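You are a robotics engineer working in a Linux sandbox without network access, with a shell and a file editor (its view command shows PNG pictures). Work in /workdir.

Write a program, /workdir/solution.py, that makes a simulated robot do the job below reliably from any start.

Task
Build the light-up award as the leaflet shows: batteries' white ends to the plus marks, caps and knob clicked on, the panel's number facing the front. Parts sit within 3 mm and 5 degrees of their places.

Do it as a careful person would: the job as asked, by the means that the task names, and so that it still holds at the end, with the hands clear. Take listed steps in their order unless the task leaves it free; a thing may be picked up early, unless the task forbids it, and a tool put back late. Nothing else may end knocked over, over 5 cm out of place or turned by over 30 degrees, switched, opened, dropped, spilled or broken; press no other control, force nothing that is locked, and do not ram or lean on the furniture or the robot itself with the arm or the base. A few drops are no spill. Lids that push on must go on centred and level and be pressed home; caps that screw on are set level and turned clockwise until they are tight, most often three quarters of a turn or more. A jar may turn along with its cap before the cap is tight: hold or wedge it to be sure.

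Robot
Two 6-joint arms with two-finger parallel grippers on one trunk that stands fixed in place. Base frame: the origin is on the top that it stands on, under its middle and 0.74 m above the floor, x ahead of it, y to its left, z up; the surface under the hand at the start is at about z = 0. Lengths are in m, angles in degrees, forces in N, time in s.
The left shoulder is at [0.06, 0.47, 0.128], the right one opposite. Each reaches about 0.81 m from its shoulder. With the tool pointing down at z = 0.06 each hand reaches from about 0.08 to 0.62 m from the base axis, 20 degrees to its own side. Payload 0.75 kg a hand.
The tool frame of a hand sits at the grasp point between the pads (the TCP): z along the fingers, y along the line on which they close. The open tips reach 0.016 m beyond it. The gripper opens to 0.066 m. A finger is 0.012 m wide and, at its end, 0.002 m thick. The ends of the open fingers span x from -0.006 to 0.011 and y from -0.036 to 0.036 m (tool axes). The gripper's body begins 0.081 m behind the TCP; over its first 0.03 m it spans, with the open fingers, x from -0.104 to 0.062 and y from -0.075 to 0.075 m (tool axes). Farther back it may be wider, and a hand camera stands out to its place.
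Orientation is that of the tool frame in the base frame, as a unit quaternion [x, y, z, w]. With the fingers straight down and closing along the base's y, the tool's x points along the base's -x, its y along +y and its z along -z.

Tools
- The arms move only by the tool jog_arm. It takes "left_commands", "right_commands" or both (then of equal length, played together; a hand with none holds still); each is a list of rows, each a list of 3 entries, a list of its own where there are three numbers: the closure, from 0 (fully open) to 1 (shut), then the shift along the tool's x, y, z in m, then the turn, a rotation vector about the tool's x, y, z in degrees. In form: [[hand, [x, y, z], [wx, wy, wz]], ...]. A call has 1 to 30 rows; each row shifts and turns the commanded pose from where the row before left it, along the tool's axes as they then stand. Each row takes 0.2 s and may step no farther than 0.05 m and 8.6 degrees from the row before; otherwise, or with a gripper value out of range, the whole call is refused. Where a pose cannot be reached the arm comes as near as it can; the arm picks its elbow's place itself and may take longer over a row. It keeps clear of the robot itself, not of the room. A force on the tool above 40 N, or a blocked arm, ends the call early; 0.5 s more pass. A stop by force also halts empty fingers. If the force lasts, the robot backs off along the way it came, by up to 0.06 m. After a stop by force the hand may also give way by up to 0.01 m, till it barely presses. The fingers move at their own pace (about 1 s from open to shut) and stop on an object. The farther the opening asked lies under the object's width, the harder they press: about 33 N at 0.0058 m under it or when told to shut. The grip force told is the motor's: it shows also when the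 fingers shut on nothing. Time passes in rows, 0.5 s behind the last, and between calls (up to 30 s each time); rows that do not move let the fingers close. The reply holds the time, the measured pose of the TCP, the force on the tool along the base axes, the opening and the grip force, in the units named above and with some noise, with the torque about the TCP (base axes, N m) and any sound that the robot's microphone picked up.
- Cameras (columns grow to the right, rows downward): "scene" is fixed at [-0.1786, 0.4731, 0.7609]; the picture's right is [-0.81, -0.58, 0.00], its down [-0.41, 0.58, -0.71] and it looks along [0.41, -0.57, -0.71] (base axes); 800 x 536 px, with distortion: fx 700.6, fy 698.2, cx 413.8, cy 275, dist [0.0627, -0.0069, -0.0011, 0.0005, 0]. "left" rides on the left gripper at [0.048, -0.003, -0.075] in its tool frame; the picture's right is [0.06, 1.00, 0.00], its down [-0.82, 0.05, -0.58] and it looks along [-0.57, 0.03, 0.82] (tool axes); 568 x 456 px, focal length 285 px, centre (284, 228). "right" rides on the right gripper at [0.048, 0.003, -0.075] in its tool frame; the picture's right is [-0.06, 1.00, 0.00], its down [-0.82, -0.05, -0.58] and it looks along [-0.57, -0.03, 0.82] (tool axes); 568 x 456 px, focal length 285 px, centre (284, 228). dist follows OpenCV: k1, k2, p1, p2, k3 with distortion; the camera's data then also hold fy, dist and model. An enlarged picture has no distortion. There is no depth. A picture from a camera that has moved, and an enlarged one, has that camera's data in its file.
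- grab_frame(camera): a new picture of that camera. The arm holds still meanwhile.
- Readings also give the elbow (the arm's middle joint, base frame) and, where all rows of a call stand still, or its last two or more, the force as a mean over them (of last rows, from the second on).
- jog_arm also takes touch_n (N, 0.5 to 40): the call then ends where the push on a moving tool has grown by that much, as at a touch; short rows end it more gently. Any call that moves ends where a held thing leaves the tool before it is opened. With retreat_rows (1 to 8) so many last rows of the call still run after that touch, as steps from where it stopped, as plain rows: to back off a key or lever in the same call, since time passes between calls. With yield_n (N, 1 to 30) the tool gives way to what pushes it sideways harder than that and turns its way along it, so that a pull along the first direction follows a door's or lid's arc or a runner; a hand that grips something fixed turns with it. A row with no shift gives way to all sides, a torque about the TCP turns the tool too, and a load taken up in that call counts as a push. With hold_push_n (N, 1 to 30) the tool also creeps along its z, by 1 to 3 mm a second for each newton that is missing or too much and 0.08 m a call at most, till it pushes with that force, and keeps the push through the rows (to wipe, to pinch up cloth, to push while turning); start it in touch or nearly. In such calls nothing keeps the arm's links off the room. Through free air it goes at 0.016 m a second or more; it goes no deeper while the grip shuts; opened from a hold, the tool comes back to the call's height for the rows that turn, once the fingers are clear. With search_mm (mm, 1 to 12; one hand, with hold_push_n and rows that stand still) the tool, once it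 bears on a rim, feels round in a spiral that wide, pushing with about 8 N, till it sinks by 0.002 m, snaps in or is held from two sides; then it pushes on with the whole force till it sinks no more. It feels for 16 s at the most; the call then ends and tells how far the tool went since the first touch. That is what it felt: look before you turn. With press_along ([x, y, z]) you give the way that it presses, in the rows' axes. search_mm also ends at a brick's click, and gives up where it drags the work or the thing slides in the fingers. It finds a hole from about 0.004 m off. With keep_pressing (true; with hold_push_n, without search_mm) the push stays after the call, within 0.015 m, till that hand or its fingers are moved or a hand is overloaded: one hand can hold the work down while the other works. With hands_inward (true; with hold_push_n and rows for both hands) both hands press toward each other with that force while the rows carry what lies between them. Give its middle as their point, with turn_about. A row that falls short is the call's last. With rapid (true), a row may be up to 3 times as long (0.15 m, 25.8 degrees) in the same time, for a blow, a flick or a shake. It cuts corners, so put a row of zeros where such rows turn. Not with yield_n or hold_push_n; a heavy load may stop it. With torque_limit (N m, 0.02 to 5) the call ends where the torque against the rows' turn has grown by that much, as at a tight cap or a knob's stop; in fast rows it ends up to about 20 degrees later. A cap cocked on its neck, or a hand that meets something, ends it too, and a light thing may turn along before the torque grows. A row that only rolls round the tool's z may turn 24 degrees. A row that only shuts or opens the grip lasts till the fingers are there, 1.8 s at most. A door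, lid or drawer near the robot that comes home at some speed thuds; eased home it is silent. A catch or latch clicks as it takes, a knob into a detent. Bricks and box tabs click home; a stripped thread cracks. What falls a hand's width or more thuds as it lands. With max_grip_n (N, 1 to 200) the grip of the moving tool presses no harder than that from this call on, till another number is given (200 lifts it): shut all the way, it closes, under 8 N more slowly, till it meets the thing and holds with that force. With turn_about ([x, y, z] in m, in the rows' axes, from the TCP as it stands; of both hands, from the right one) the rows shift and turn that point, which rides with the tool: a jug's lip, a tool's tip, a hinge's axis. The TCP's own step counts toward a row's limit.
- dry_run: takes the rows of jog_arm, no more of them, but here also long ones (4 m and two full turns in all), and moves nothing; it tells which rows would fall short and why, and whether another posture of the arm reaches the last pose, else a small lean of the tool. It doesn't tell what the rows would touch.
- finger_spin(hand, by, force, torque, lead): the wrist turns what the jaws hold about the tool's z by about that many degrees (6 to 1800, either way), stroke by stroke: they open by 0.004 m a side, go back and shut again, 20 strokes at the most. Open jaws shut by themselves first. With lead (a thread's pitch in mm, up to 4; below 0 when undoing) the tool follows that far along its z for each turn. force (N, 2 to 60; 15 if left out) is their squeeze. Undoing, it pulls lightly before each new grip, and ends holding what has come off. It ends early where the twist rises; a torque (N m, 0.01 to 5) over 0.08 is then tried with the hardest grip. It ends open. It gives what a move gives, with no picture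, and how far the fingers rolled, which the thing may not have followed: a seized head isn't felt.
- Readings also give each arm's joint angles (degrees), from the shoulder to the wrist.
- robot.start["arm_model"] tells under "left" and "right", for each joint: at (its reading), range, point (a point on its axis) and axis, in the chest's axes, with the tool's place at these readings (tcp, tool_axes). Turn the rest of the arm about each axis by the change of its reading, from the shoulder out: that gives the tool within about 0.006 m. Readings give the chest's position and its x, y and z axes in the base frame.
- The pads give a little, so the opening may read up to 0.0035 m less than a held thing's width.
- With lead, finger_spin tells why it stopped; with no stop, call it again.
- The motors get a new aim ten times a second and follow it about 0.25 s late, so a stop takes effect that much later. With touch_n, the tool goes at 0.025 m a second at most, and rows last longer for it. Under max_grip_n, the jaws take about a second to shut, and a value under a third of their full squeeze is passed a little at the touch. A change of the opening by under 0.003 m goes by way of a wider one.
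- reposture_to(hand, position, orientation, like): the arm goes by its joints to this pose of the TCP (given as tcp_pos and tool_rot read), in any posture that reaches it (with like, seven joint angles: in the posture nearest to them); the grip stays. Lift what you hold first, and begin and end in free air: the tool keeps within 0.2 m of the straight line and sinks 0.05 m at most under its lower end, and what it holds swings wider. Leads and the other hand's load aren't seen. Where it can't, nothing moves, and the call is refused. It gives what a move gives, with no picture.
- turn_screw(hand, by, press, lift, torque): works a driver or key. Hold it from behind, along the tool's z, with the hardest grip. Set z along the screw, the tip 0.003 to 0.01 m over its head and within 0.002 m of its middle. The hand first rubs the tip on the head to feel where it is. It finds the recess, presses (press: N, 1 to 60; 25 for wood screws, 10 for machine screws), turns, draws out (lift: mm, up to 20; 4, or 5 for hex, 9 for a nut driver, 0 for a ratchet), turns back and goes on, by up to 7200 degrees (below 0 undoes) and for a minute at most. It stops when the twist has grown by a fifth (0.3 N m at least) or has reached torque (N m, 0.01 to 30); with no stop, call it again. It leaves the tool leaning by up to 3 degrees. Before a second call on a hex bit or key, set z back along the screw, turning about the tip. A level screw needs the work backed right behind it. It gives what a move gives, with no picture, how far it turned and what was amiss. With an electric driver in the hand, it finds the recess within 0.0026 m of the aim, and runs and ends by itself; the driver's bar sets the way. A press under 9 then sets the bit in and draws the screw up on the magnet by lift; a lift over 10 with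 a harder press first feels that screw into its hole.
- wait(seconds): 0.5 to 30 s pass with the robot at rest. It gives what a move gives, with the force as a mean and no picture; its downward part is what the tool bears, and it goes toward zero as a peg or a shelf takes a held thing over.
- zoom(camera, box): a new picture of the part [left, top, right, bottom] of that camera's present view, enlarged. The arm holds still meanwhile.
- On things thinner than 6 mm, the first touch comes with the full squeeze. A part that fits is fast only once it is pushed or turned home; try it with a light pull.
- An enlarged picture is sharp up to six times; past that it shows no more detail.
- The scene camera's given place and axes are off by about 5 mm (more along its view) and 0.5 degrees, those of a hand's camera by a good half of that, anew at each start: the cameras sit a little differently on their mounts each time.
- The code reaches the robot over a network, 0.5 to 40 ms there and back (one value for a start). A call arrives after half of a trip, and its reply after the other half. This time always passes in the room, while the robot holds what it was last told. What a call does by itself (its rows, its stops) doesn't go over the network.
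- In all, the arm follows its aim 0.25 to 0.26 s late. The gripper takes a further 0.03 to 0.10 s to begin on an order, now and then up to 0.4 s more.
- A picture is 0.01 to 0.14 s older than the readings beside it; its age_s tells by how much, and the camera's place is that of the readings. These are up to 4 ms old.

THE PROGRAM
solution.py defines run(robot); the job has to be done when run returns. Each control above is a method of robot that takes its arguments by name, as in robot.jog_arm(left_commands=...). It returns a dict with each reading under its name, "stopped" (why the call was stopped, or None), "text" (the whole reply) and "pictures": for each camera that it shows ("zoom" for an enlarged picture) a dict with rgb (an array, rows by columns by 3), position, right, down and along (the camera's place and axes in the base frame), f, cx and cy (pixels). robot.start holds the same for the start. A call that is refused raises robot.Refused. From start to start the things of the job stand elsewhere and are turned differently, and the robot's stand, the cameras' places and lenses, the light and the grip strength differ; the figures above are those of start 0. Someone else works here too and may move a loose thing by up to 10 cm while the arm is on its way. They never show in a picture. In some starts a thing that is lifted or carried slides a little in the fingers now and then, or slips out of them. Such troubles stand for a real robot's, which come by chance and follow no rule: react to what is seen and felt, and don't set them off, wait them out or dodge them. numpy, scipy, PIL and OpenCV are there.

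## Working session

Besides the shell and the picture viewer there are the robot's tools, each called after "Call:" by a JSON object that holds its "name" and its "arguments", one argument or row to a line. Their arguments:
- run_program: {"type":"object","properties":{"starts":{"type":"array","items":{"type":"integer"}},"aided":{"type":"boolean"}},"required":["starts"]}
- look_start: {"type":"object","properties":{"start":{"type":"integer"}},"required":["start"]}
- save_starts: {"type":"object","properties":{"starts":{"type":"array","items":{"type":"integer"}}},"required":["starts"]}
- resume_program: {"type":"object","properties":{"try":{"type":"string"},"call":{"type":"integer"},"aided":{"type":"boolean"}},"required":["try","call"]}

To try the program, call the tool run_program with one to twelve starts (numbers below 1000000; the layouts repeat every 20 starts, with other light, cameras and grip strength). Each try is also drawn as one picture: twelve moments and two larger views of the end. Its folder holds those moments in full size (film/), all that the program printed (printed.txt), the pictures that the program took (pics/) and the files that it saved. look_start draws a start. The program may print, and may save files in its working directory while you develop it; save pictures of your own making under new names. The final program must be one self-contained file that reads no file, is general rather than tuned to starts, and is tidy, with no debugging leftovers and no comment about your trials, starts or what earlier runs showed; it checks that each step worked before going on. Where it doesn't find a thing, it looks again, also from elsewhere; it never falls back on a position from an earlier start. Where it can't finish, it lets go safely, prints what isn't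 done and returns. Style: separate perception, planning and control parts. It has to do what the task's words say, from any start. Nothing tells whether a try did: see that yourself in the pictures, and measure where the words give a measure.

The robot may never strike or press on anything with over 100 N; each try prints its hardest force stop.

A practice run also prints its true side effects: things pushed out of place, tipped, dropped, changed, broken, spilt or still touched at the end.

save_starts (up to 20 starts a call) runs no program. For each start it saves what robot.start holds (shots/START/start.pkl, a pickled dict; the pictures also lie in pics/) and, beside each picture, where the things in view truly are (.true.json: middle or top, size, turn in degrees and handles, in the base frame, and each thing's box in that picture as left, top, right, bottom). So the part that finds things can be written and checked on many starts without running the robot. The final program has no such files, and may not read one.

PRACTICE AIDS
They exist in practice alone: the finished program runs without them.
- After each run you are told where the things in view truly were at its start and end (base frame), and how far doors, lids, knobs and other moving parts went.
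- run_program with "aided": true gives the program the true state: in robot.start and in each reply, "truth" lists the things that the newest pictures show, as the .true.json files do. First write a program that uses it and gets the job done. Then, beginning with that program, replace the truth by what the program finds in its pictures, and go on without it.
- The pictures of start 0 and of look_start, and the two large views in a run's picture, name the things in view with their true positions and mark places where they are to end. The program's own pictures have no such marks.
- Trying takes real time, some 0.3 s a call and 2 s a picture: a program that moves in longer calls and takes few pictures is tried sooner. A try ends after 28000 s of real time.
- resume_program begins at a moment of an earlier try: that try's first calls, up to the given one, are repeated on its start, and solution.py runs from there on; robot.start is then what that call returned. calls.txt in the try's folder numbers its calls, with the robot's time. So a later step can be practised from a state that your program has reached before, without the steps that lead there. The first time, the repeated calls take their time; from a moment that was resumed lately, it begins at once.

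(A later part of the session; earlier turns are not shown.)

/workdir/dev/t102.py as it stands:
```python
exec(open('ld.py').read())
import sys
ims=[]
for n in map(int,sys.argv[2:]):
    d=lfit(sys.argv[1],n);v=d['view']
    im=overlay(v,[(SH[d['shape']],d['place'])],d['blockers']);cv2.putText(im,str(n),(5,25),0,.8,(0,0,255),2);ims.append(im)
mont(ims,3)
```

Call:
{"name": "run_program", "arguments": {
  "starts": [206,208,186,168,188,212]
}}

```text
start 206: the program ran to its end; ended at 289 s after 132 calls; force stops 0; side effects: none; picture: runs/043_start206/film.png
truly, at the start (base frame, m): led bar middle [0.574, 0.209, 0.007], turned 77.0 degrees; slotted cover middle [0.432, -0.386, 0.034], turned 139.0 degrees; engraved panel middle [0.492, 0.15, 0.082], turned -90.0 degrees; teal battery middle [0.263, -0.087, 0.022], turned 162.0 degrees; teal battery middle [0.397, 0.174, 0.022], turned -139.0 degrees; dome cap middle [0.277, -0.164, 0.022], turned 89.0 degrees; dome cap middle [0.292, -0.34, 0.022], turned -90.0 degrees; dimmer knob middle [0.292, -0.41, 0.023], turned -90.0 degrees; light base middle [0.357, -0.1, 0.038], turned -90.0 degrees; light kit board middle [0.377, -0.1, 0.019], turned -90.0 degrees; light-up award leaflet middle [0.661, -0.088, 0.133], turned -92.0 degrees
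truly, at the end (base frame, m): led bar middle [0.303, 0.183, 0.023], turned 140.0 degrees; slotted cover middle [0.432, -0.386, 0.034], turned 139.0 degrees; engraved panel middle [0.492, 0.15, 0.082], turned -90.0 degrees; teal battery middle [0.263, -0.087, 0.022], turned 162.0 degrees; teal battery middle [0.397, 0.174, 0.022], turned -139.0 degrees; dome cap middle [0.277, -0.164, 0.022], turned 89.0 degrees; dome cap middle [0.292, -0.34, 0.022], turned -90.0 degrees; dimmer knob middle [0.292, -0.41, 0.023], turned -90.0 degrees; light base middle [0.357, -0.1, 0.038], turned -90.0 degrees; light kit board middle [0.377, -0.1, 0.019], turned -90.0 degrees
~~^^^^^^^^^^^^
  File "solution.py", line 2441, in w
    r=f(*a,**k)
  File "solution.py", line 2176, in choose
    self.scout.search(thing)
    ~~~~~~~~~~~~~~~~~^^^^^^^
  File "solution.py", line 2442, in w
    if after: after(r,*a,**k)
              ~~~~~^^^^^^^^^^
  File "solution.py", line 2522, in _stop2
    if t.place[2,2]>0.7: raise KeyError
                         ^^^^^^^^^^^^^^
KeyError

start 208: the program ran to its end; ended at 234 s after 111 calls; force stops 0; side effects: none; picture: runs/043_start208/film.png
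truly, at the start (base frame, m): led bar middle [0.184, 0.238, 0.007], turned 67.0 degrees; slotted cover middle [0.428, -0.315, 0.033], turned -127.0 degrees; engraved panel middle [0.492, 0.25, 0.082], turned -90.0 degrees; teal battery middle [0.535, 0.143, 0.022], turned 11.0 degrees; teal battery middle [0.231, 0.136, 0.022], turned -164.0 degrees; dome cap middle [0.279, -0.098, 0.022], turned -100.0 degrees; dome cap middle [0.292, -0.24, 0.022], turned -90.0 degrees; dimmer knob middle [0.292, -0.31, 0.023], turned -90.0 degrees; light base middle [0.357, 0.0, 0.038], turned -90.0 degrees; light kit board middle [0.377, 0.0, 0.019], turned -90.0 degrees; light-up award leaflet middle [0.675, 0.038, 0.133], turned -91.0 degrees
truly, at the end (base frame, m): led bar middle [0.176, 0.202, 0.008], turned 65.0 degrees; slotted cover middle [0.428, -0.315, 0.033], turned -127.0 degrees; engraved panel middle [0.492, 0.25, 0.082], turned -90.0 degrees; teal battery middle [0.535, 0.143, 0.022], turned 11.0 degrees; teal battery middle [0.231, 0.136, 0.022], turned -164.0 degrees; dome cap middle [0.279, -0.098, 0.022], turned -100.0 degrees; dome cap middle [0.292, -0.24, 0.022], turned -90.0 degrees; dimmer knob middle [0.292, -0.31, 0.023], turned -90.0 degrees; light base middle [0.357, 0.0, 0.038], turned -90.0 degrees; light kit board middle [0.377, 0.0, 0.019], turned -90.0 degrees
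While fitting the LED bar, the left arm stopped: stopped in row 10 (left hand): the held thing left the tool; the commanded pose is now the measured one.
~~^^^^^^^^^^^^
  File "solution.py", line 2441, in w
    r=f(*a,**k)
  File "solution.py", line 2176, in choose
    self.scout.search(thing)
    ~~~~~~~~~~~~~~~~~^^^^^^^
  File "solution.py", line 2442, in w
    if after: after(r,*a,**k)
              ~~~~~^^^^^^^^^^
  File "solution.py", line 2522, in _stop2
    if t.place[2,2]>0.7: raise KeyError
                         ^^^^^^^^^^^^^^
KeyError

start 186: the program ran to its end; ended at 329 s after 148 calls; force stops 0; side effects: none; picture: runs/043_start186/film.png
truly, at the start (base frame, m): led bar middle [0.574, 0.209, 0.007], turned 77.0 degrees; slotted cover middle [0.432, -0.386, 0.034], turned 139.0 degrees; engraved panel middle [0.492, 0.15, 0.082], turned -90.0 degrees; teal battery middle [0.263, -0.087, 0.022], turned 162.0 degrees; teal battery middle [0.397, 0.174, 0.022], turned -139.0 degrees; dome cap middle [0.277, -0.164, 0.022], turned 89.0 degrees; dome cap middle [0.292, -0.34, 0.022], turned -90.0 degrees; dimmer knob middle [0.292, -0.41, 0.023], turned -90.0 degrees; light base middle [0.357, -0.1, 0.038], turned -90.0 degrees; light kit board middle [0.377, -0.1, 0.019], turned -90.0 degrees; light-up award leaflet middle [0.661, -0.088, 0.133], turned -92.0 degrees
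truly, at the end (base frame, m): led bar middle [0.294, 0.197, 0.023], turned 90.0 degrees; slotted cover middle [0.432, -0.386, 0.034], turned 139.0 degrees; engraved panel middle [0.492, 0.15, 0.082], turned -90.0 degrees; teal battery middle [0.263, -0.087, 0.022], turned 162.0 degrees; teal battery middle [0.397, 0.174, 0.022], turned -139.0 degrees; dome cap middle [0.277, -0.164, 0.022], turned 89.0 degrees; dome cap middle [0.292, -0.34, 0.022], turned -90.0 degrees; dimmer knob middle [0.292, -0.41, 0.023], turned -90.0 degrees; light base middle [0.357, -0.1, 0.038], turned -90.0 degrees; light kit board middle [0.377, -0.1, 0.019], turned -90.0 degrees
While fitting the LED bar, it is no longer where it was seen.
~~^^^^^^^^^^^^
  File "solution.py", line 2441, in w
    r=f(*a,**k)
  File "solution.py", line 2176, in choose
    self.scout.search(thing)
    ~~~~~~~~~~~~~~~~~^^^^^^^
  File "solution.py", line 2442, in w
    if after: after(r,*a,**k)
              ~~~~~^^^^^^^^^^
  File "solution.py", line 2522, in _stop2
    if t.place[2,2]>0.7: raise KeyError
                         ^^^^^^^^^^^^^^
KeyError

start 168: the program ran to its end; ended at 501 s after 253 calls; force stops 0; side effects: none; picture: runs/043_start168/film.png
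truly, at the start (base frame, m): led bar middle [0.184, 0.238, 0.007], turned 67.0 degrees; slotted cover middle [0.428, -0.315, 0.033], turned -127.0 degrees; engraved panel middle [0.492, 0.25, 0.082], turned -90.0 degrees; teal battery middle [0.535, 0.143, 0.022], turned 11.0 degrees; teal battery middle [0.231, 0.136, 0.022], turned -164.0 degrees; dome cap middle [0.279, -0.098, 0.022], turned -100.0 degrees; dome cap middle [0.292, -0.24, 0.022], turned -90.0 degrees; dimmer knob middle [0.292, -0.31, 0.023], turned -90.0 degrees; light base middle [0.357, 0.0, 0.038], turned -90.0 degrees; light kit board middle [0.377, 0.0, 0.019], turned -90.0 degrees; light-up award leaflet middle [0.675, 0.038, 0.133], turned -91.0 degrees
truly, at the end (base frame, m): led bar middle [0.299, 0.29, 0.023], turned -47.0 degrees; slotted cover middle [0.428, -0.315, 0.033], turned -127.0 degrees; engraved panel middle [0.492, 0.25, 0.082], turned -90.0 degrees; teal battery middle [0.535, 0.143, 0.022], turned 11.0 degrees; teal battery middle [0.231, 0.136, 0.022], turned -164.0 degrees; dome cap middle [0.279, -0.098, 0.022], turned -100.0 degrees; dome cap middle [0.292, -0.24, 0.022], turned -90.0 degrees; dimmer knob middle [0.292, -0.31, 0.023], turned -90.0 degrees; light base middle [0.357, 0.0, 0.038], turned -90.0 degrees; light kit board middle [0.377, 0.0, 0.019], turned -90.0 degrees
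~~^^^^^^^^^^^^
  File "solution.py", line 2441, in w
    r=f(*a,**k)
  File "solution.py", line 2176, in choose
    self.scout.search(thing)
    ~~~~~~~~~~~~~~~~~^^^^^^^
  File "solution.py", line 2442, in w
    if after: after(r,*a,**k)
              ~~~~~^^^^^^^^^^
  File "solution.py", line 2522, in _stop2
    if t.place[2,2]>0.7: raise KeyError
                         ^^^^^^^^^^^^^^
KeyError

start 188: the program ran to its end; ended at 336 s after 166 calls; force stops 0; side effects: none; picture: runs/043_start188/film.png
truly, at the start (base frame, m): led bar middle [0.184, 0.238, 0.007], turned 67.0 degrees; slotted cover middle [0.428, -0.315, 0.033], turned -127.0 degrees; engraved panel middle [0.492, 0.25, 0.082], turned -90.0 degrees; teal battery middle [0.535, 0.143, 0.022], turned 11.0 degrees; teal battery middle [0.231, 0.136, 0.022], turned -164.0 degrees; dome cap middle [0.279, -0.098, 0.022], turned -100.0 degrees; dome cap middle [0.292, -0.24, 0.022], turned -90.0 degrees; dimmer knob middle [0.292, -0.31, 0.023], turned -90.0 degrees; light base middle [0.357, 0.0, 0.038], turned -90.0 degrees; light kit board middle [0.377, 0.0, 0.019], turned -90.0 degrees; light-up award leaflet middle [0.675, 0.038, 0.133], turned -91.0 degrees
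truly, at the end (base frame, m): led bar middle [0.312, 0.282, 0.023], turned -45.0 degrees; slotted cover middle [0.428, -0.315, 0.033], turned -127.0 degrees; engraved panel middle [0.492, 0.25, 0.082], turned -90.0 degrees; teal battery middle [0.535, 0.143, 0.022], turned 11.0 degrees; teal battery middle [0.231, 0.136, 0.022], turned -164.0 degrees; dome cap middle [0.279, -0.098, 0.022], turned -100.0 degrees; dome cap middle [0.292, -0.24, 0.022], turned -90.0 degrees; dimmer knob middle [0.292, -0.31, 0.023], turned -90.0 degrees; light base middle [0.357, 0.0, 0.038], turned -90.0 degrees; light kit board middle [0.377, 0.0, 0.019], turned -90.0 degrees
While fitting the LED bar, it does not lie quite as it was seen.
~~^^^^^^^^^^^^
  File "solution.py", line 2441, in w
    r=f(*a,**k)
  File "solution.py", line 2176, in choose
    self.scout.search(thing)
    ~~~~~~~~~~~~~~~~~^^^^^^^
  File "solution.py", line 2442, in w
    if after: after(r,*a,**k)
              ~~~~~^^^^^^^^^^
  File "solution.py", line 2522, in _stop2
    if t.place[2,2]>0.7: raise KeyError
                         ^^^^^^^^^^^^^^
KeyError

start 212: the program ran to its end; ended at 354 s after 163 calls; force stops 0; side effects: none; picture: runs/043_start212/film.png
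truly, at the start (base frame, m): led bar middle [0.143, 0.256, 0.007], turned -96.0 degrees; slotted cover middle [0.39, -0.235, 0.032], turned 53.0 degrees; engraved panel middle [0.442, 0.35, 0.082], turned -90.0 degrees; teal battery middle [0.432, 0.122, 0.022], turned -21.0 degrees; teal battery middle [0.396, 0.061, 0.022], turned -149.0 degrees; dome cap middle [0.242, -0.08, 0.022], turned -90.0 degrees; dome cap middle [0.242, -0.14, 0.022], turned -90.0 degrees; dimmer knob middle [0.23, -0.229, 0.023], turned 6.0 degrees; light base middle [0.307, 0.1, 0.038], turned -90.0 degrees; light kit board middle [0.327, 0.1, 0.019], turned -90.0 degrees; light-up award leaflet middle [0.617, 0.068, 0.133], turned -90.0 degrees
truly, at the end (base frame, m): led bar middle [0.192, 0.143, 0.023], turned -88.0 degrees; slotted cover middle [0.39, -0.235, 0.032], turned 53.0 degrees; engraved panel middle [0.442, 0.35, 0.082], turned -90.0 degrees; teal battery middle [0.432, 0.122, 0.022], turned -21.0 degrees; teal battery middle [0.396, 0.061, 0.022], turned -149.0 degrees; dome cap middle [0.242, -0.08, 0.022], turned -90.0 degrees; dome cap middle [0.242, -0.14, 0.022], turned -90.0 degrees; dimmer knob middle [0.23, -0.229, 0.023], turned 6.0 degrees; light base middle [0.307, 0.1, 0.038], turned -90.0 degrees; light kit board middle [0.327, 0.1, 0.019], turned -90.0 degrees
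While fitting the LED bar, the left arm stopped: stopped in row 11 (left hand): the held thing left the tool; the commanded pose is now the measured one.
~~^^^^^^^^^^^^
  File "solution.py", line 2441, in w
    r=f(*a,**k)
  File "solution.py", line 2176, in choose
    self.scout.search(thing)
    ~~~~~~~~~~~~~~~~~^^^^^^^
  File "solution.py", line 2442, in w
    if after: after(r,*a,**k)
              ~~~~~^^^^^^^^^^
  File "solution.py", line 2522, in _stop2
    if t.place[2,2]>0.7: raise KeyError
                         ^^^^^^^^^^^^^^
KeyError
```

```bash
cd /workdir/runs; for d in 043_start*; do echo "$d $(grep -E 'FOUND LED|PICK LED|SETBACK|SETDOWN' $d/log.txt | awk '{ if ($2=="PICK") printf "P%s(%s) ", substr($5,1,1), $6; else if ($2=="FOUND") printf "F%s ", $NF; else if ($2=="SETDOWN") printf "down "; else printf "setback " }')"; done; grep -A22 SETDOWN 043_start168/log.txt | grep -v "follow\|fit#\|glow" | cut -c1-120; ls /tmp/bash_jobs.$UID | tail -2
```

```text
043_start168 Pl(STOP) down F0.00 Pl(STOP) down F0.00 Pl(STOP) down F0.00 Pl(STOP) down F1.00 
043_start186 Pl(STOP) setback F0.00 Pl(STOP) down F1.00 
043_start188 Pl(STOP) setback Pl(STOP) down F0.00 Pl(STOP) down F1.00 
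043_start206 Pl(STOP) down F1.00 
043_start208 Pl(STOP) down setback F1.00 
043_start212 Pl(STOP) down setback F0.00 Pl(STOP) down F1.00 
[96] SETDOWN
[99]     l correct [282.6 290.3  44.5] b -8.3 w 15.0 part [-62.2 290.4  13.3]
[99]   aimed [ 0.69  0.12  0.45 -0.1   0.04  0.15]
[100]     l bear_down [282.7 289.7  43.5] b -7.5 w 15.0 part [-62.1 289.7  12.2]
[101]     l bear_down [282.8 289.2  43. ] b -6.3 w 15.0 part [-61.9 289.1  11.7]
[102]     l bear_down [283.4 287.9  41.9] b -4.0 w 15.0 part [-61.3 287.6  10.6]
[103]     l bear_down [283.1 288.2  38.5] b -3.7 w 15.0 part [-61.6 287.9   7.3]
[104]     l bear_down [283.4 288.3  36.8] b -1.1 w 15.0 part [-61.3 288.1   5.6]
[105]     l bear_down [283.6 288.   35.6] b 3.6 w 15.0 part [-61.  287.8   4.4]
[106]     l bear_down [284.  287.8  35.5] b 8.3 w 15.0 part [-60.5 287.6   4.4]
[107]     l ease_off [284.1 287.8  35.6] b 2.5 w 15.0 part [-60.4 287.6   4.5]
[108]     l bear_down [284.6 287.8  35.4] b 7.2 w 15.0 part [-59.8 287.6   4.4]
[109]     l bear_down [285.  287.9  35.5] b 14.2 w 15.0 part [-59.4 287.6   4.5]
[110]     l open_to [285.7 287.5  36.4] b -5.0 w 18.0
[112]     l open_to [279.9 283.2  36.7] b -4.2 w 21.6
[113] INSTALL LED bar [18.  0.  6.] cpu 24
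[113] SEARCH LED bar
[115]     l open_to [253.2 260.2  88.4] b -6.8 w 65.4
--
[142] SETDOWN
[146]     l correct [285.6 300.3  38. ] b -6.3 w 15.0 part [-61.7 292.3  12.6]
[146]   aimed [ 0.17 -1.65  1.08 -0.62 -0.08 -0.17]
[147]     l bear_down [286.4 300.4  36.1] b -3.5 w 15.0 part [-60.9 292.4  10.7]
[148]     l bear_down [286.5 300.2  35.9] b 6.2 w 15.0 part [-60.8 292.2  10.5]
[149]     l ease_off [286.9 299.9  36.3] b 2.1 w 15.0 part [-60.4 291.9  10.9]
[150]     l bear_down [287.2 299.5  36.4] b 8.4 w 15.0 part [-60.2 291.5  10.9]
[151]     l bear_down [287.3 299.5  36.4] b 14.5 w 15.0 part [-60.1 291.5  11. ]
[152]     l open_to [287.7 299.7  37.2] b -6.1 w 18.0
[154]     l open_to [280.5 293.9  37. ] b -6.8 w 21.9
[155] INSTALL LED bar [18.  0.  6.] cpu 25
[155] SEARCH LED bar
[157]     l open_to [256.  270.3  90.2] b -7.3 w 66.0
--
[183] SETDOWN
[187]     l correct [286.7 296.3  39.9] b -4.1 w 15.0 part [-61.8 290.9  13. ]
[187]   aimed [ 0.21 -0.39  0.65 -0.52 -0.09  0.07]
[188]     l bear_down [287.  295.7  38.1] b -2.7 w 15.0 part [-61.5 290.4  11.2]
[189]     l bear_down [288.  295.1  36.4] b 0.5 w 15.0 part [-60.6 289.7   9.5]
[190]     l bear_down [288.  295.   36.3] b 12.7 w 15.0 part [-60.5 289.6   9.5]
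[191]     l ease_off [287.9 294.8  37.1] b -0.7 w 15.0 part [-60.5 289.4  10.2]
[192]     l bear_down [288.  294.7  37.2] b 6.7 w 15.0 part [-60.4 289.3  10.3]
[193]     l bear_down [288.  294.7  37.1] b 12.9 w 15.0 part [-60.4 289.4  10.3]
[194]     l open_to [288.  294.6  37.4] b -5.8 w 18.0
[196]     l open_to [281.  289.3  36.6] b -3.5 w 21.0
[197] INSTALL LED bar [18.  0.  6.] cpu 27
[197] SEARCH LED bar
[199]     l open_to [254.5 269.8  86.7] b -7.7 w 66.0
--
[225] SETDOWN
[229]     l correct [286.  295.9  39.8] b -8.0 w 15.0 part [-61.5 291.1  13.1]
[229]   aimed [-0.04 -0.58  0.71  0.15  0.32 -0.06]
[230]     l bear_down [286.6 295.6  39.6] b -6.2 w 15.0 part [-60.9 290.8  12.9]
[231]     l bear_down [287.1 295.4  39.2] b -2.9 w 15.0 part [-60.4 290.5  12.6]
[232]     l bear_down [287.6 295.3  38.8] b -0.7 w 15.0 part [-59.9 290.3  12.2]
[233]     l bear_down [288.5 295.1  36.5] b 1.2 w 15.0 part [-59.  290.1   9.9]
[234]     l bear_down [288.6 295.1  36. ] b 5.5 w 15.0 part [-58.8 290.1   9.4]
[235]     l ease_off [288.7 295.   36. ] b 4.2 w 15.0 part [-58.7 290.    9.5]
[236]     l ease_off [288.9 295.3  36.2] b -3.7 w 15.0 part [-58.4 290.3   9.7]
[237]     l bear_down [289.4 295.2  36.2] b 3.4 w 15.0 part [-57.9 290.2   9.7]
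[238]     l bear_down [289.4 295.2  36.2] b 11.2 w 15.0 part [-57.9 290.2   9.7]
[239]     l bear_down [289.5 295.1  36.2] b 14.9 w 15.0 part [-57.8 290.1   9.7]
[240]     l open_to [289.5 295.   36.6] b -6.3 w 18.0
[242]     l open_to [281.9 289.8  36.8] b -2.4 w 21.0
[243] INSTALL LED bar [18.  0.  6.] cpu 29
[243] SEARCH LED bar
[245]     l open_to [255.8 270.5  91.9] b -7.9 w 65.7
8d5ec429ba36
```

```bash
cd /workdir/runs; for d in 043_start168 043_start188 043_start206 043_start186 043_start212; do echo == $d; grep -E "PICK|hold |fit#.* bar|shut|SETDOWN|FOUND|w 18" $d/log.txt | cut -c1-120; done; cat ../dev/s55_gauge.py | sed -n 1,60p
```

```text
== 043_start168
[86] PICK LED bar left STOP tilt 0 cost 4.1 [189.87 236.63   7.  ]
[89]   fit#8 bar sup 0.99 n 160 d [ 1.1  1.6 -0.4  1.7  3.5  0.3] sd [0.34 0.1  0.06]
[94]     l shut [181.  236.2  23.1] b -7.4 w 15.0
[96]   fit#9 bar sup 0.83 n 93 d [ 0.   1.  -1.6  1.1 -0.5 -0.5] sd [0.44 0.08 0.12]
[96]   hold [-6.3  -7.8  17.55] up [-0.36 57.29]
[96] SETDOWN
[110]     l open_to [285.7 287.5  36.4] b -5.0 w 18.0
[111]     l follow [279.7 283.2  36. ] b -3.9 w 18.0
[129] FOUND LED bar [297.3  290.41  22.  ] up 0.00
[129] PICK LED bar left STOP tilt 0 cost 4.1 [297.3  290.41  22.  ]
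[133]   fit#16 bar sup 0.91 n 162 d [ 1.2  0.3  0.3 -1.9  1.1  0.1] sd [0.35 0.08 0.06]
[139]     l shut [297.4 303.4  37.6] b -5.3 w 15.0
[141]   fit#17 bar sup 0.75 n 110 d [-0.2  0.3 -0.1  0.2 -0.8  0.3] sd [0.37 0.05 0.1 ]
[142]   fit#18 bar sup 0.87 n 108 d [0.8 0.8 6.6 4.2 4.9 0.5] sd [0.38 0.11 0.1 ]
[142]   hold [-9.62 -7.14  8.89] up [ 0.8  57.29]
[142] SETDOWN
[152]     l open_to [287.7 299.7  37.2] b -6.1 w 18.0
[153]     l follow [280.5 294.   37. ] b -7.7 w 18.0
[171] FOUND LED bar [302.16 297.62  22.  ] up 0.00
[171] PICK LED bar left STOP tilt 0 cost 5.6 [302.16 297.62  22.  ]
[175]   fit#25 bar sup 0.91 n 134 d [ 0.  -0.4  0.1 -0.1 -0.1  0.3] sd [0.37 0.09 0.08]
[180]     l shut [303.2 306.8  40. ] b -3.8 w 15.0
[182]   fit#26 bar sup 0.63 n 103 d [ 0.9  1.7  0.9  0.   0.2 -0. ] sd [1.4  0.14 0.24]
[183]   fit#27 bar sup 0.87 n 105 d [-0.1  0.3  7.3  5.   4.6 -0.1] sd [0.37 0.09 0.1 ]
[183]   hold [-6.48 -7.86 10.5 ] up [-0.05 57.29]
[183] SETDOWN
[194]     l open_to [288.  294.6  37.4] b -5.8 w 18.0
[195]     l follow [280.4 288.9  35.4] b -7.3 w 18.0
[213] FOUND LED bar [297.5  300.21  22.  ] up 0.00
[213] PICK LED bar left STOP tilt 0 cost 7.1 [297.5  300.21  22.  ]
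[217]   fit#34 bar sup 0.79 n 148 d [ 5.7 -4.4  0.  -0.2  0.4  0.4] sd [0.36 0.1  0.08]
[222]     l shut [304.4 306.7  40. ] b -2.7 w 15.0
[224]   fit#35 bar sup 0.59 n 88 d [ 0.6  2.1  1.1 -0.1  0.  -0.1] sd [1.56 0.14 0.26]
[225]   fit#36 bar sup 0.85 n 105 d [0.3 1.2 6.7 4.3 3.9 0.7] sd [0.39 0.1  0.1 ]
[225]   hold [-6.8  -7.05 11.27] up [ 0.8  57.29]
[225] SETDOWN
[240]     l open_to [289.5 295.   36.6] b -6.3 w 18.0
[241]     l follow [281.4 289.4  35.7] b -7.0 w 18.0
[253] FOUND LED bar [301.42 292.71  15.  ] up 1.00
== 043_start188
[84] PICK LED bar left STOP tilt 0 cost 4.1 [194.91 249.15   7.  ]
[88]   fit#8 bar sup 1.00 n 133 d [ -4.7 -11.7   0.2   1.2   2.5  -0.2] sd [0.36 0.82 0.03]
[88] PICK LED bar left STOP tilt 3 cost 4.1 [190.2  237.45   7.19]
[91]   fit#9 bar sup 0.91 n 146 d [ 0.3  0.8 -0.3  0.4  2.7  0. ] sd [0.34 0.09 0.06]
[96]     l shut [182.1 235.   25.5] b -3.8 w 15.1
[98]   fit#10 bar sup 0.76 n 110 d [-1.  -0.1 -1.1  1.9  0.6 -0.3] sd [0.41 0.18 0.08]
[99]   fit#11 bar sup 0.75 n 108 d [-2.1 -3.2 -0.3  3.2 -0.7 -0.5] sd [0.5  0.33 0.09]
[99]   hold [-5.7  -7.22 19.01] up [-0.13 57.28]
[99] SETDOWN
[113]     l open_to [286.5 286.1  37.5] b -5.9 w 18.0
[114]     l follow [280.4 279.5  36.7] b -7.3 w 18.0
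[130] FOUND LED bar [297.19 293.06  22.  ] up 0.00
[130] PICK LED bar left STOP tilt 0 cost 5.6 [297.19 293.06  22.  ]
[133]   fit#16 bar sup 0.71 n 145 d [ 3.4 -3.1  0.2 -1.4  0.2  1.7] sd [0.38 0.09 0.07]
[138]     l shut [300.5 300.8  39.4] b -4.8 w 15.1
[140]   fit#17 bar sup 0.70 n 111 d [ 0.   0.9  3.1  2.1  1.1 -0.1] sd [0.37 0.07 0.08]
[141]   fit#18 bar sup 0.90 n 84 d [-10.5  11.2  12.6   0.7   0.7   0. ] sd [0.47 1.41 0.12]
[141]   hold [ 8.   -6.99  4.83] up [ 0.03 57.3 ]
[141] SETDOWN
[152]     l open_to [303.4 287.   36.3] b -5.0 w 18.3
[153]     l follow [295.9 281.2  35.9] b -6.0 w 18.0
[166] FOUND LED bar [315.13 283.34  15.  ] up 1.00
== 043_start206
[88] PICK LED bar left STOP tilt 10 cost 4.7 [572.12 211.83   7.  ]
[92]   fit#8 bar sup 0.74 n 130 d [ 1.8  1.   0.2 -0.2  1.   1.2] sd [0.37 0.28 0.07]
[97]     l shut [584.1 221.2  24.9] b -2.2 w 15.0
[99]   fit#9 bar sup 0.77 n 97 d [-0.2  0.2  2.2  3.9 -1.  -0.4] sd [0.4  0.19 0.11]
[100]   fit#10 bar sup 0.87 n 103 d [ 0.5  4.9 -1.1 -2.3  0.5  0.2] sd [0.61 1.62 0.09]
[100]   hold [-1.87 -8.53 19.64] up [ 0.06 57.3 ]
[100] SETDOWN
[132] FOUND LED bar [309.41 182.68  15.  ] up 1.00
== 043_start186
[86] PICK LED bar left STOP tilt 10 cost 4.7 [571.75 211.19   7.  ]
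[90]   fit#8 bar sup 0.06 n 155 d [-12.6 -10.5   0.1  -0.4  -0.   -3.7] sd [0.4  1.84 0.92]
[106] FOUND LED bar [638.34 269.71   7.  ] up 0.00
[106] PICK LED bar left STOP tilt 22 cost 12.9 [638.34 269.71   7.  ]
[110]   fit#15 bar sup 0.71 n 104 d [4.4 3.6 0.1 0.1 0.3 2.1] sd [0.38 1.14 0.15]
[116]     l shut [645.8 280.1  22.1] b -0.2 w 15.8
[118]   fit#16 bar sup 0.77 n 107 d [-0.2 -1.   0.7  3.4 -0.2  0.7] sd [0.5  1.32 0.11]
[119]   fit#17 bar sup 0.80 n 112 d [ 1.   0.3 -2.7 -1.1  1.5 -0.6] sd [0.61 1.51 0.1 ]
[119]   hold [-8.32 -7.76 15.75] up [-0.46 57.29]
[119] SETDOWN
[135]     l follow [284.4 206.2  35.4] b -8.1 w 18.0
[148] FOUND LED bar [301.94 197.58  15.  ] up 1.00
== 043_start212
[87] PICK LED bar left STOP tilt 0 cost 4.2 [146.33 253.18   7.  ]
[90]   fit#8 bar sup 1.00 n 146 d [-0.4  1.1 -0.1 -0.3  3.8 -0.1] sd [0.34 0.09 0.06]
[95]     l shut [139.1 248.6  25.2] b -3.0 w 14.9
[97]   fit#9 bar sup 0.83 n 113 d [-0.4 -0.2 -1.1  0.5  1.5  0.1] sd [0.46 0.08 0.08]
[97]   hold [-6.09 -7.68 19.03] up [ 0.1  57.27]
[97] SETDOWN
[116] FOUND LED bar [ 66.28 255.23   7.  ] up 0.00
[116] PICK LED bar left STOP tilt 0 cost 4.0 [ 66.28 255.23   7.  ]
[120]   fit#16 bar sup 0.91 n 160 d [ 0.6 -6.7  0.2 -0.8  0.4  0. ] sd [0.38 0.06 0.07]
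[126]     l shut [ 74.9 255.1  24.2] b -4.1 w 14.7
[128]   fit#17 bar sup 0.77 n 111 d [ 0.2  1.2  0.1  2.6 -0.3  0.2] sd [0.41 0.07 0.08]
[129]   fit#18 bar sup 0.82 n 110 d [ 0.3  1.2  0.1  2.7 -0.5  0.2] sd [0.44 0.08 0.08]
[129]   hold [-5.37 -7.8  17.04] up [ 0.22 57.29]
[129] SETDOWN
[163] FOUND LED bar [187.64 142.19  15.  ] up 1.00


# ======================================================================================================================
# Perception at work: measuring a part in the fingers, and its seat
# ======================================================================================================================

def weigh_up(hand, screens=()):
    """Measures how the held part sits between the fingers, where it may have slid or turned."""
    shape, place = hand.load()[0]
    axes = np.kron(np.eye(2), hand.hold[:3, :3])
    best = None
    for reach, swings in ((4, (0,)), (12, (0, -6, 6, -14, 14, -24, 24))):
        view = hand.look_at(apply(place, shape.corners()), (reach + 2) * MM)
        trust = axes.T @ looseness(np.array([reach / 2, 1, reach / 2]) * MM, np.array([1, reach, 1]) * DEG) @ axes
        fit = measure([view], shape, view.tool @ hand.hold, reach * MM, trust, screens,
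                      turns=np.outer(swings, view.tool[:3, 1]))
        if best is None or fit.support > best[0] + 0.05:
            best = fit.support, inverse(view.tool) @ fit.place
        if best[0] > 0.78:
            break
    if best[0] < 0.5:
        raise Setback(f'the {hand.held.kind.name} does not sit in the fingers as it should')
    hand.hold = best[1]


class Gauge:
    """Measures a held part and its seat with the holding hand's own camera, so that the arm's errors drop out."""

    def __init__(self, crew, hand, kind, seat):
        self.crew, self.bench, self.hand, self.kind = crew, crew.bench, hand, kind
        self.base = self.bench.base.place       # as this hand's readings have it
        self.seat = self.aimed = seat           # in the base's frame: as drawn, and as seen

    def entry(self):
        """The tool's pose when the part first meets its seat."""
        return self.base @ raised(self.aimed, self.kind.lead_in) @ inverse(self.hand.hold)

    def lookout(self):
        """The tool's pose for measuring part and seat; a cap or the knob stands back so as not to hide its pin."""
        if self.kind in (CAP, KNOB):
            drawn_back = raised(self.entry() @ at(-12, 0, -20), 8 * MM)
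            if self.hand.arm.reach(drawn_back) is not None:
                return drawn_back
        return raised(self.entry(), SIGHTING_HEIGHT)

    def foot(self):
        return apply(self.hand.hold, self.kind.foot)

    def built_in(self, *kinds):
        return [(thing.kind.shape, self.base @ thing.seat) for thing in self.bench.parts
                if thing.seat is not None and thing.kind in kinds]

    def sight_from_above(self):
        weigh_up(self.hand)
        if self.kind is not COVER:      # it hides the base, which was therefore sighted with the empty hand
            self.sight_base()
        if self.kind in (CAP, KNOB):
            self.sight_pin()

    def sight_from_near(self):
```

```bash
cd /workdir/dev; python t102.py 043_start168 9 17 18 26 27 35 && cp /tmp/m.png /tmp/m1.png; echo ok
```

```text
ok
```

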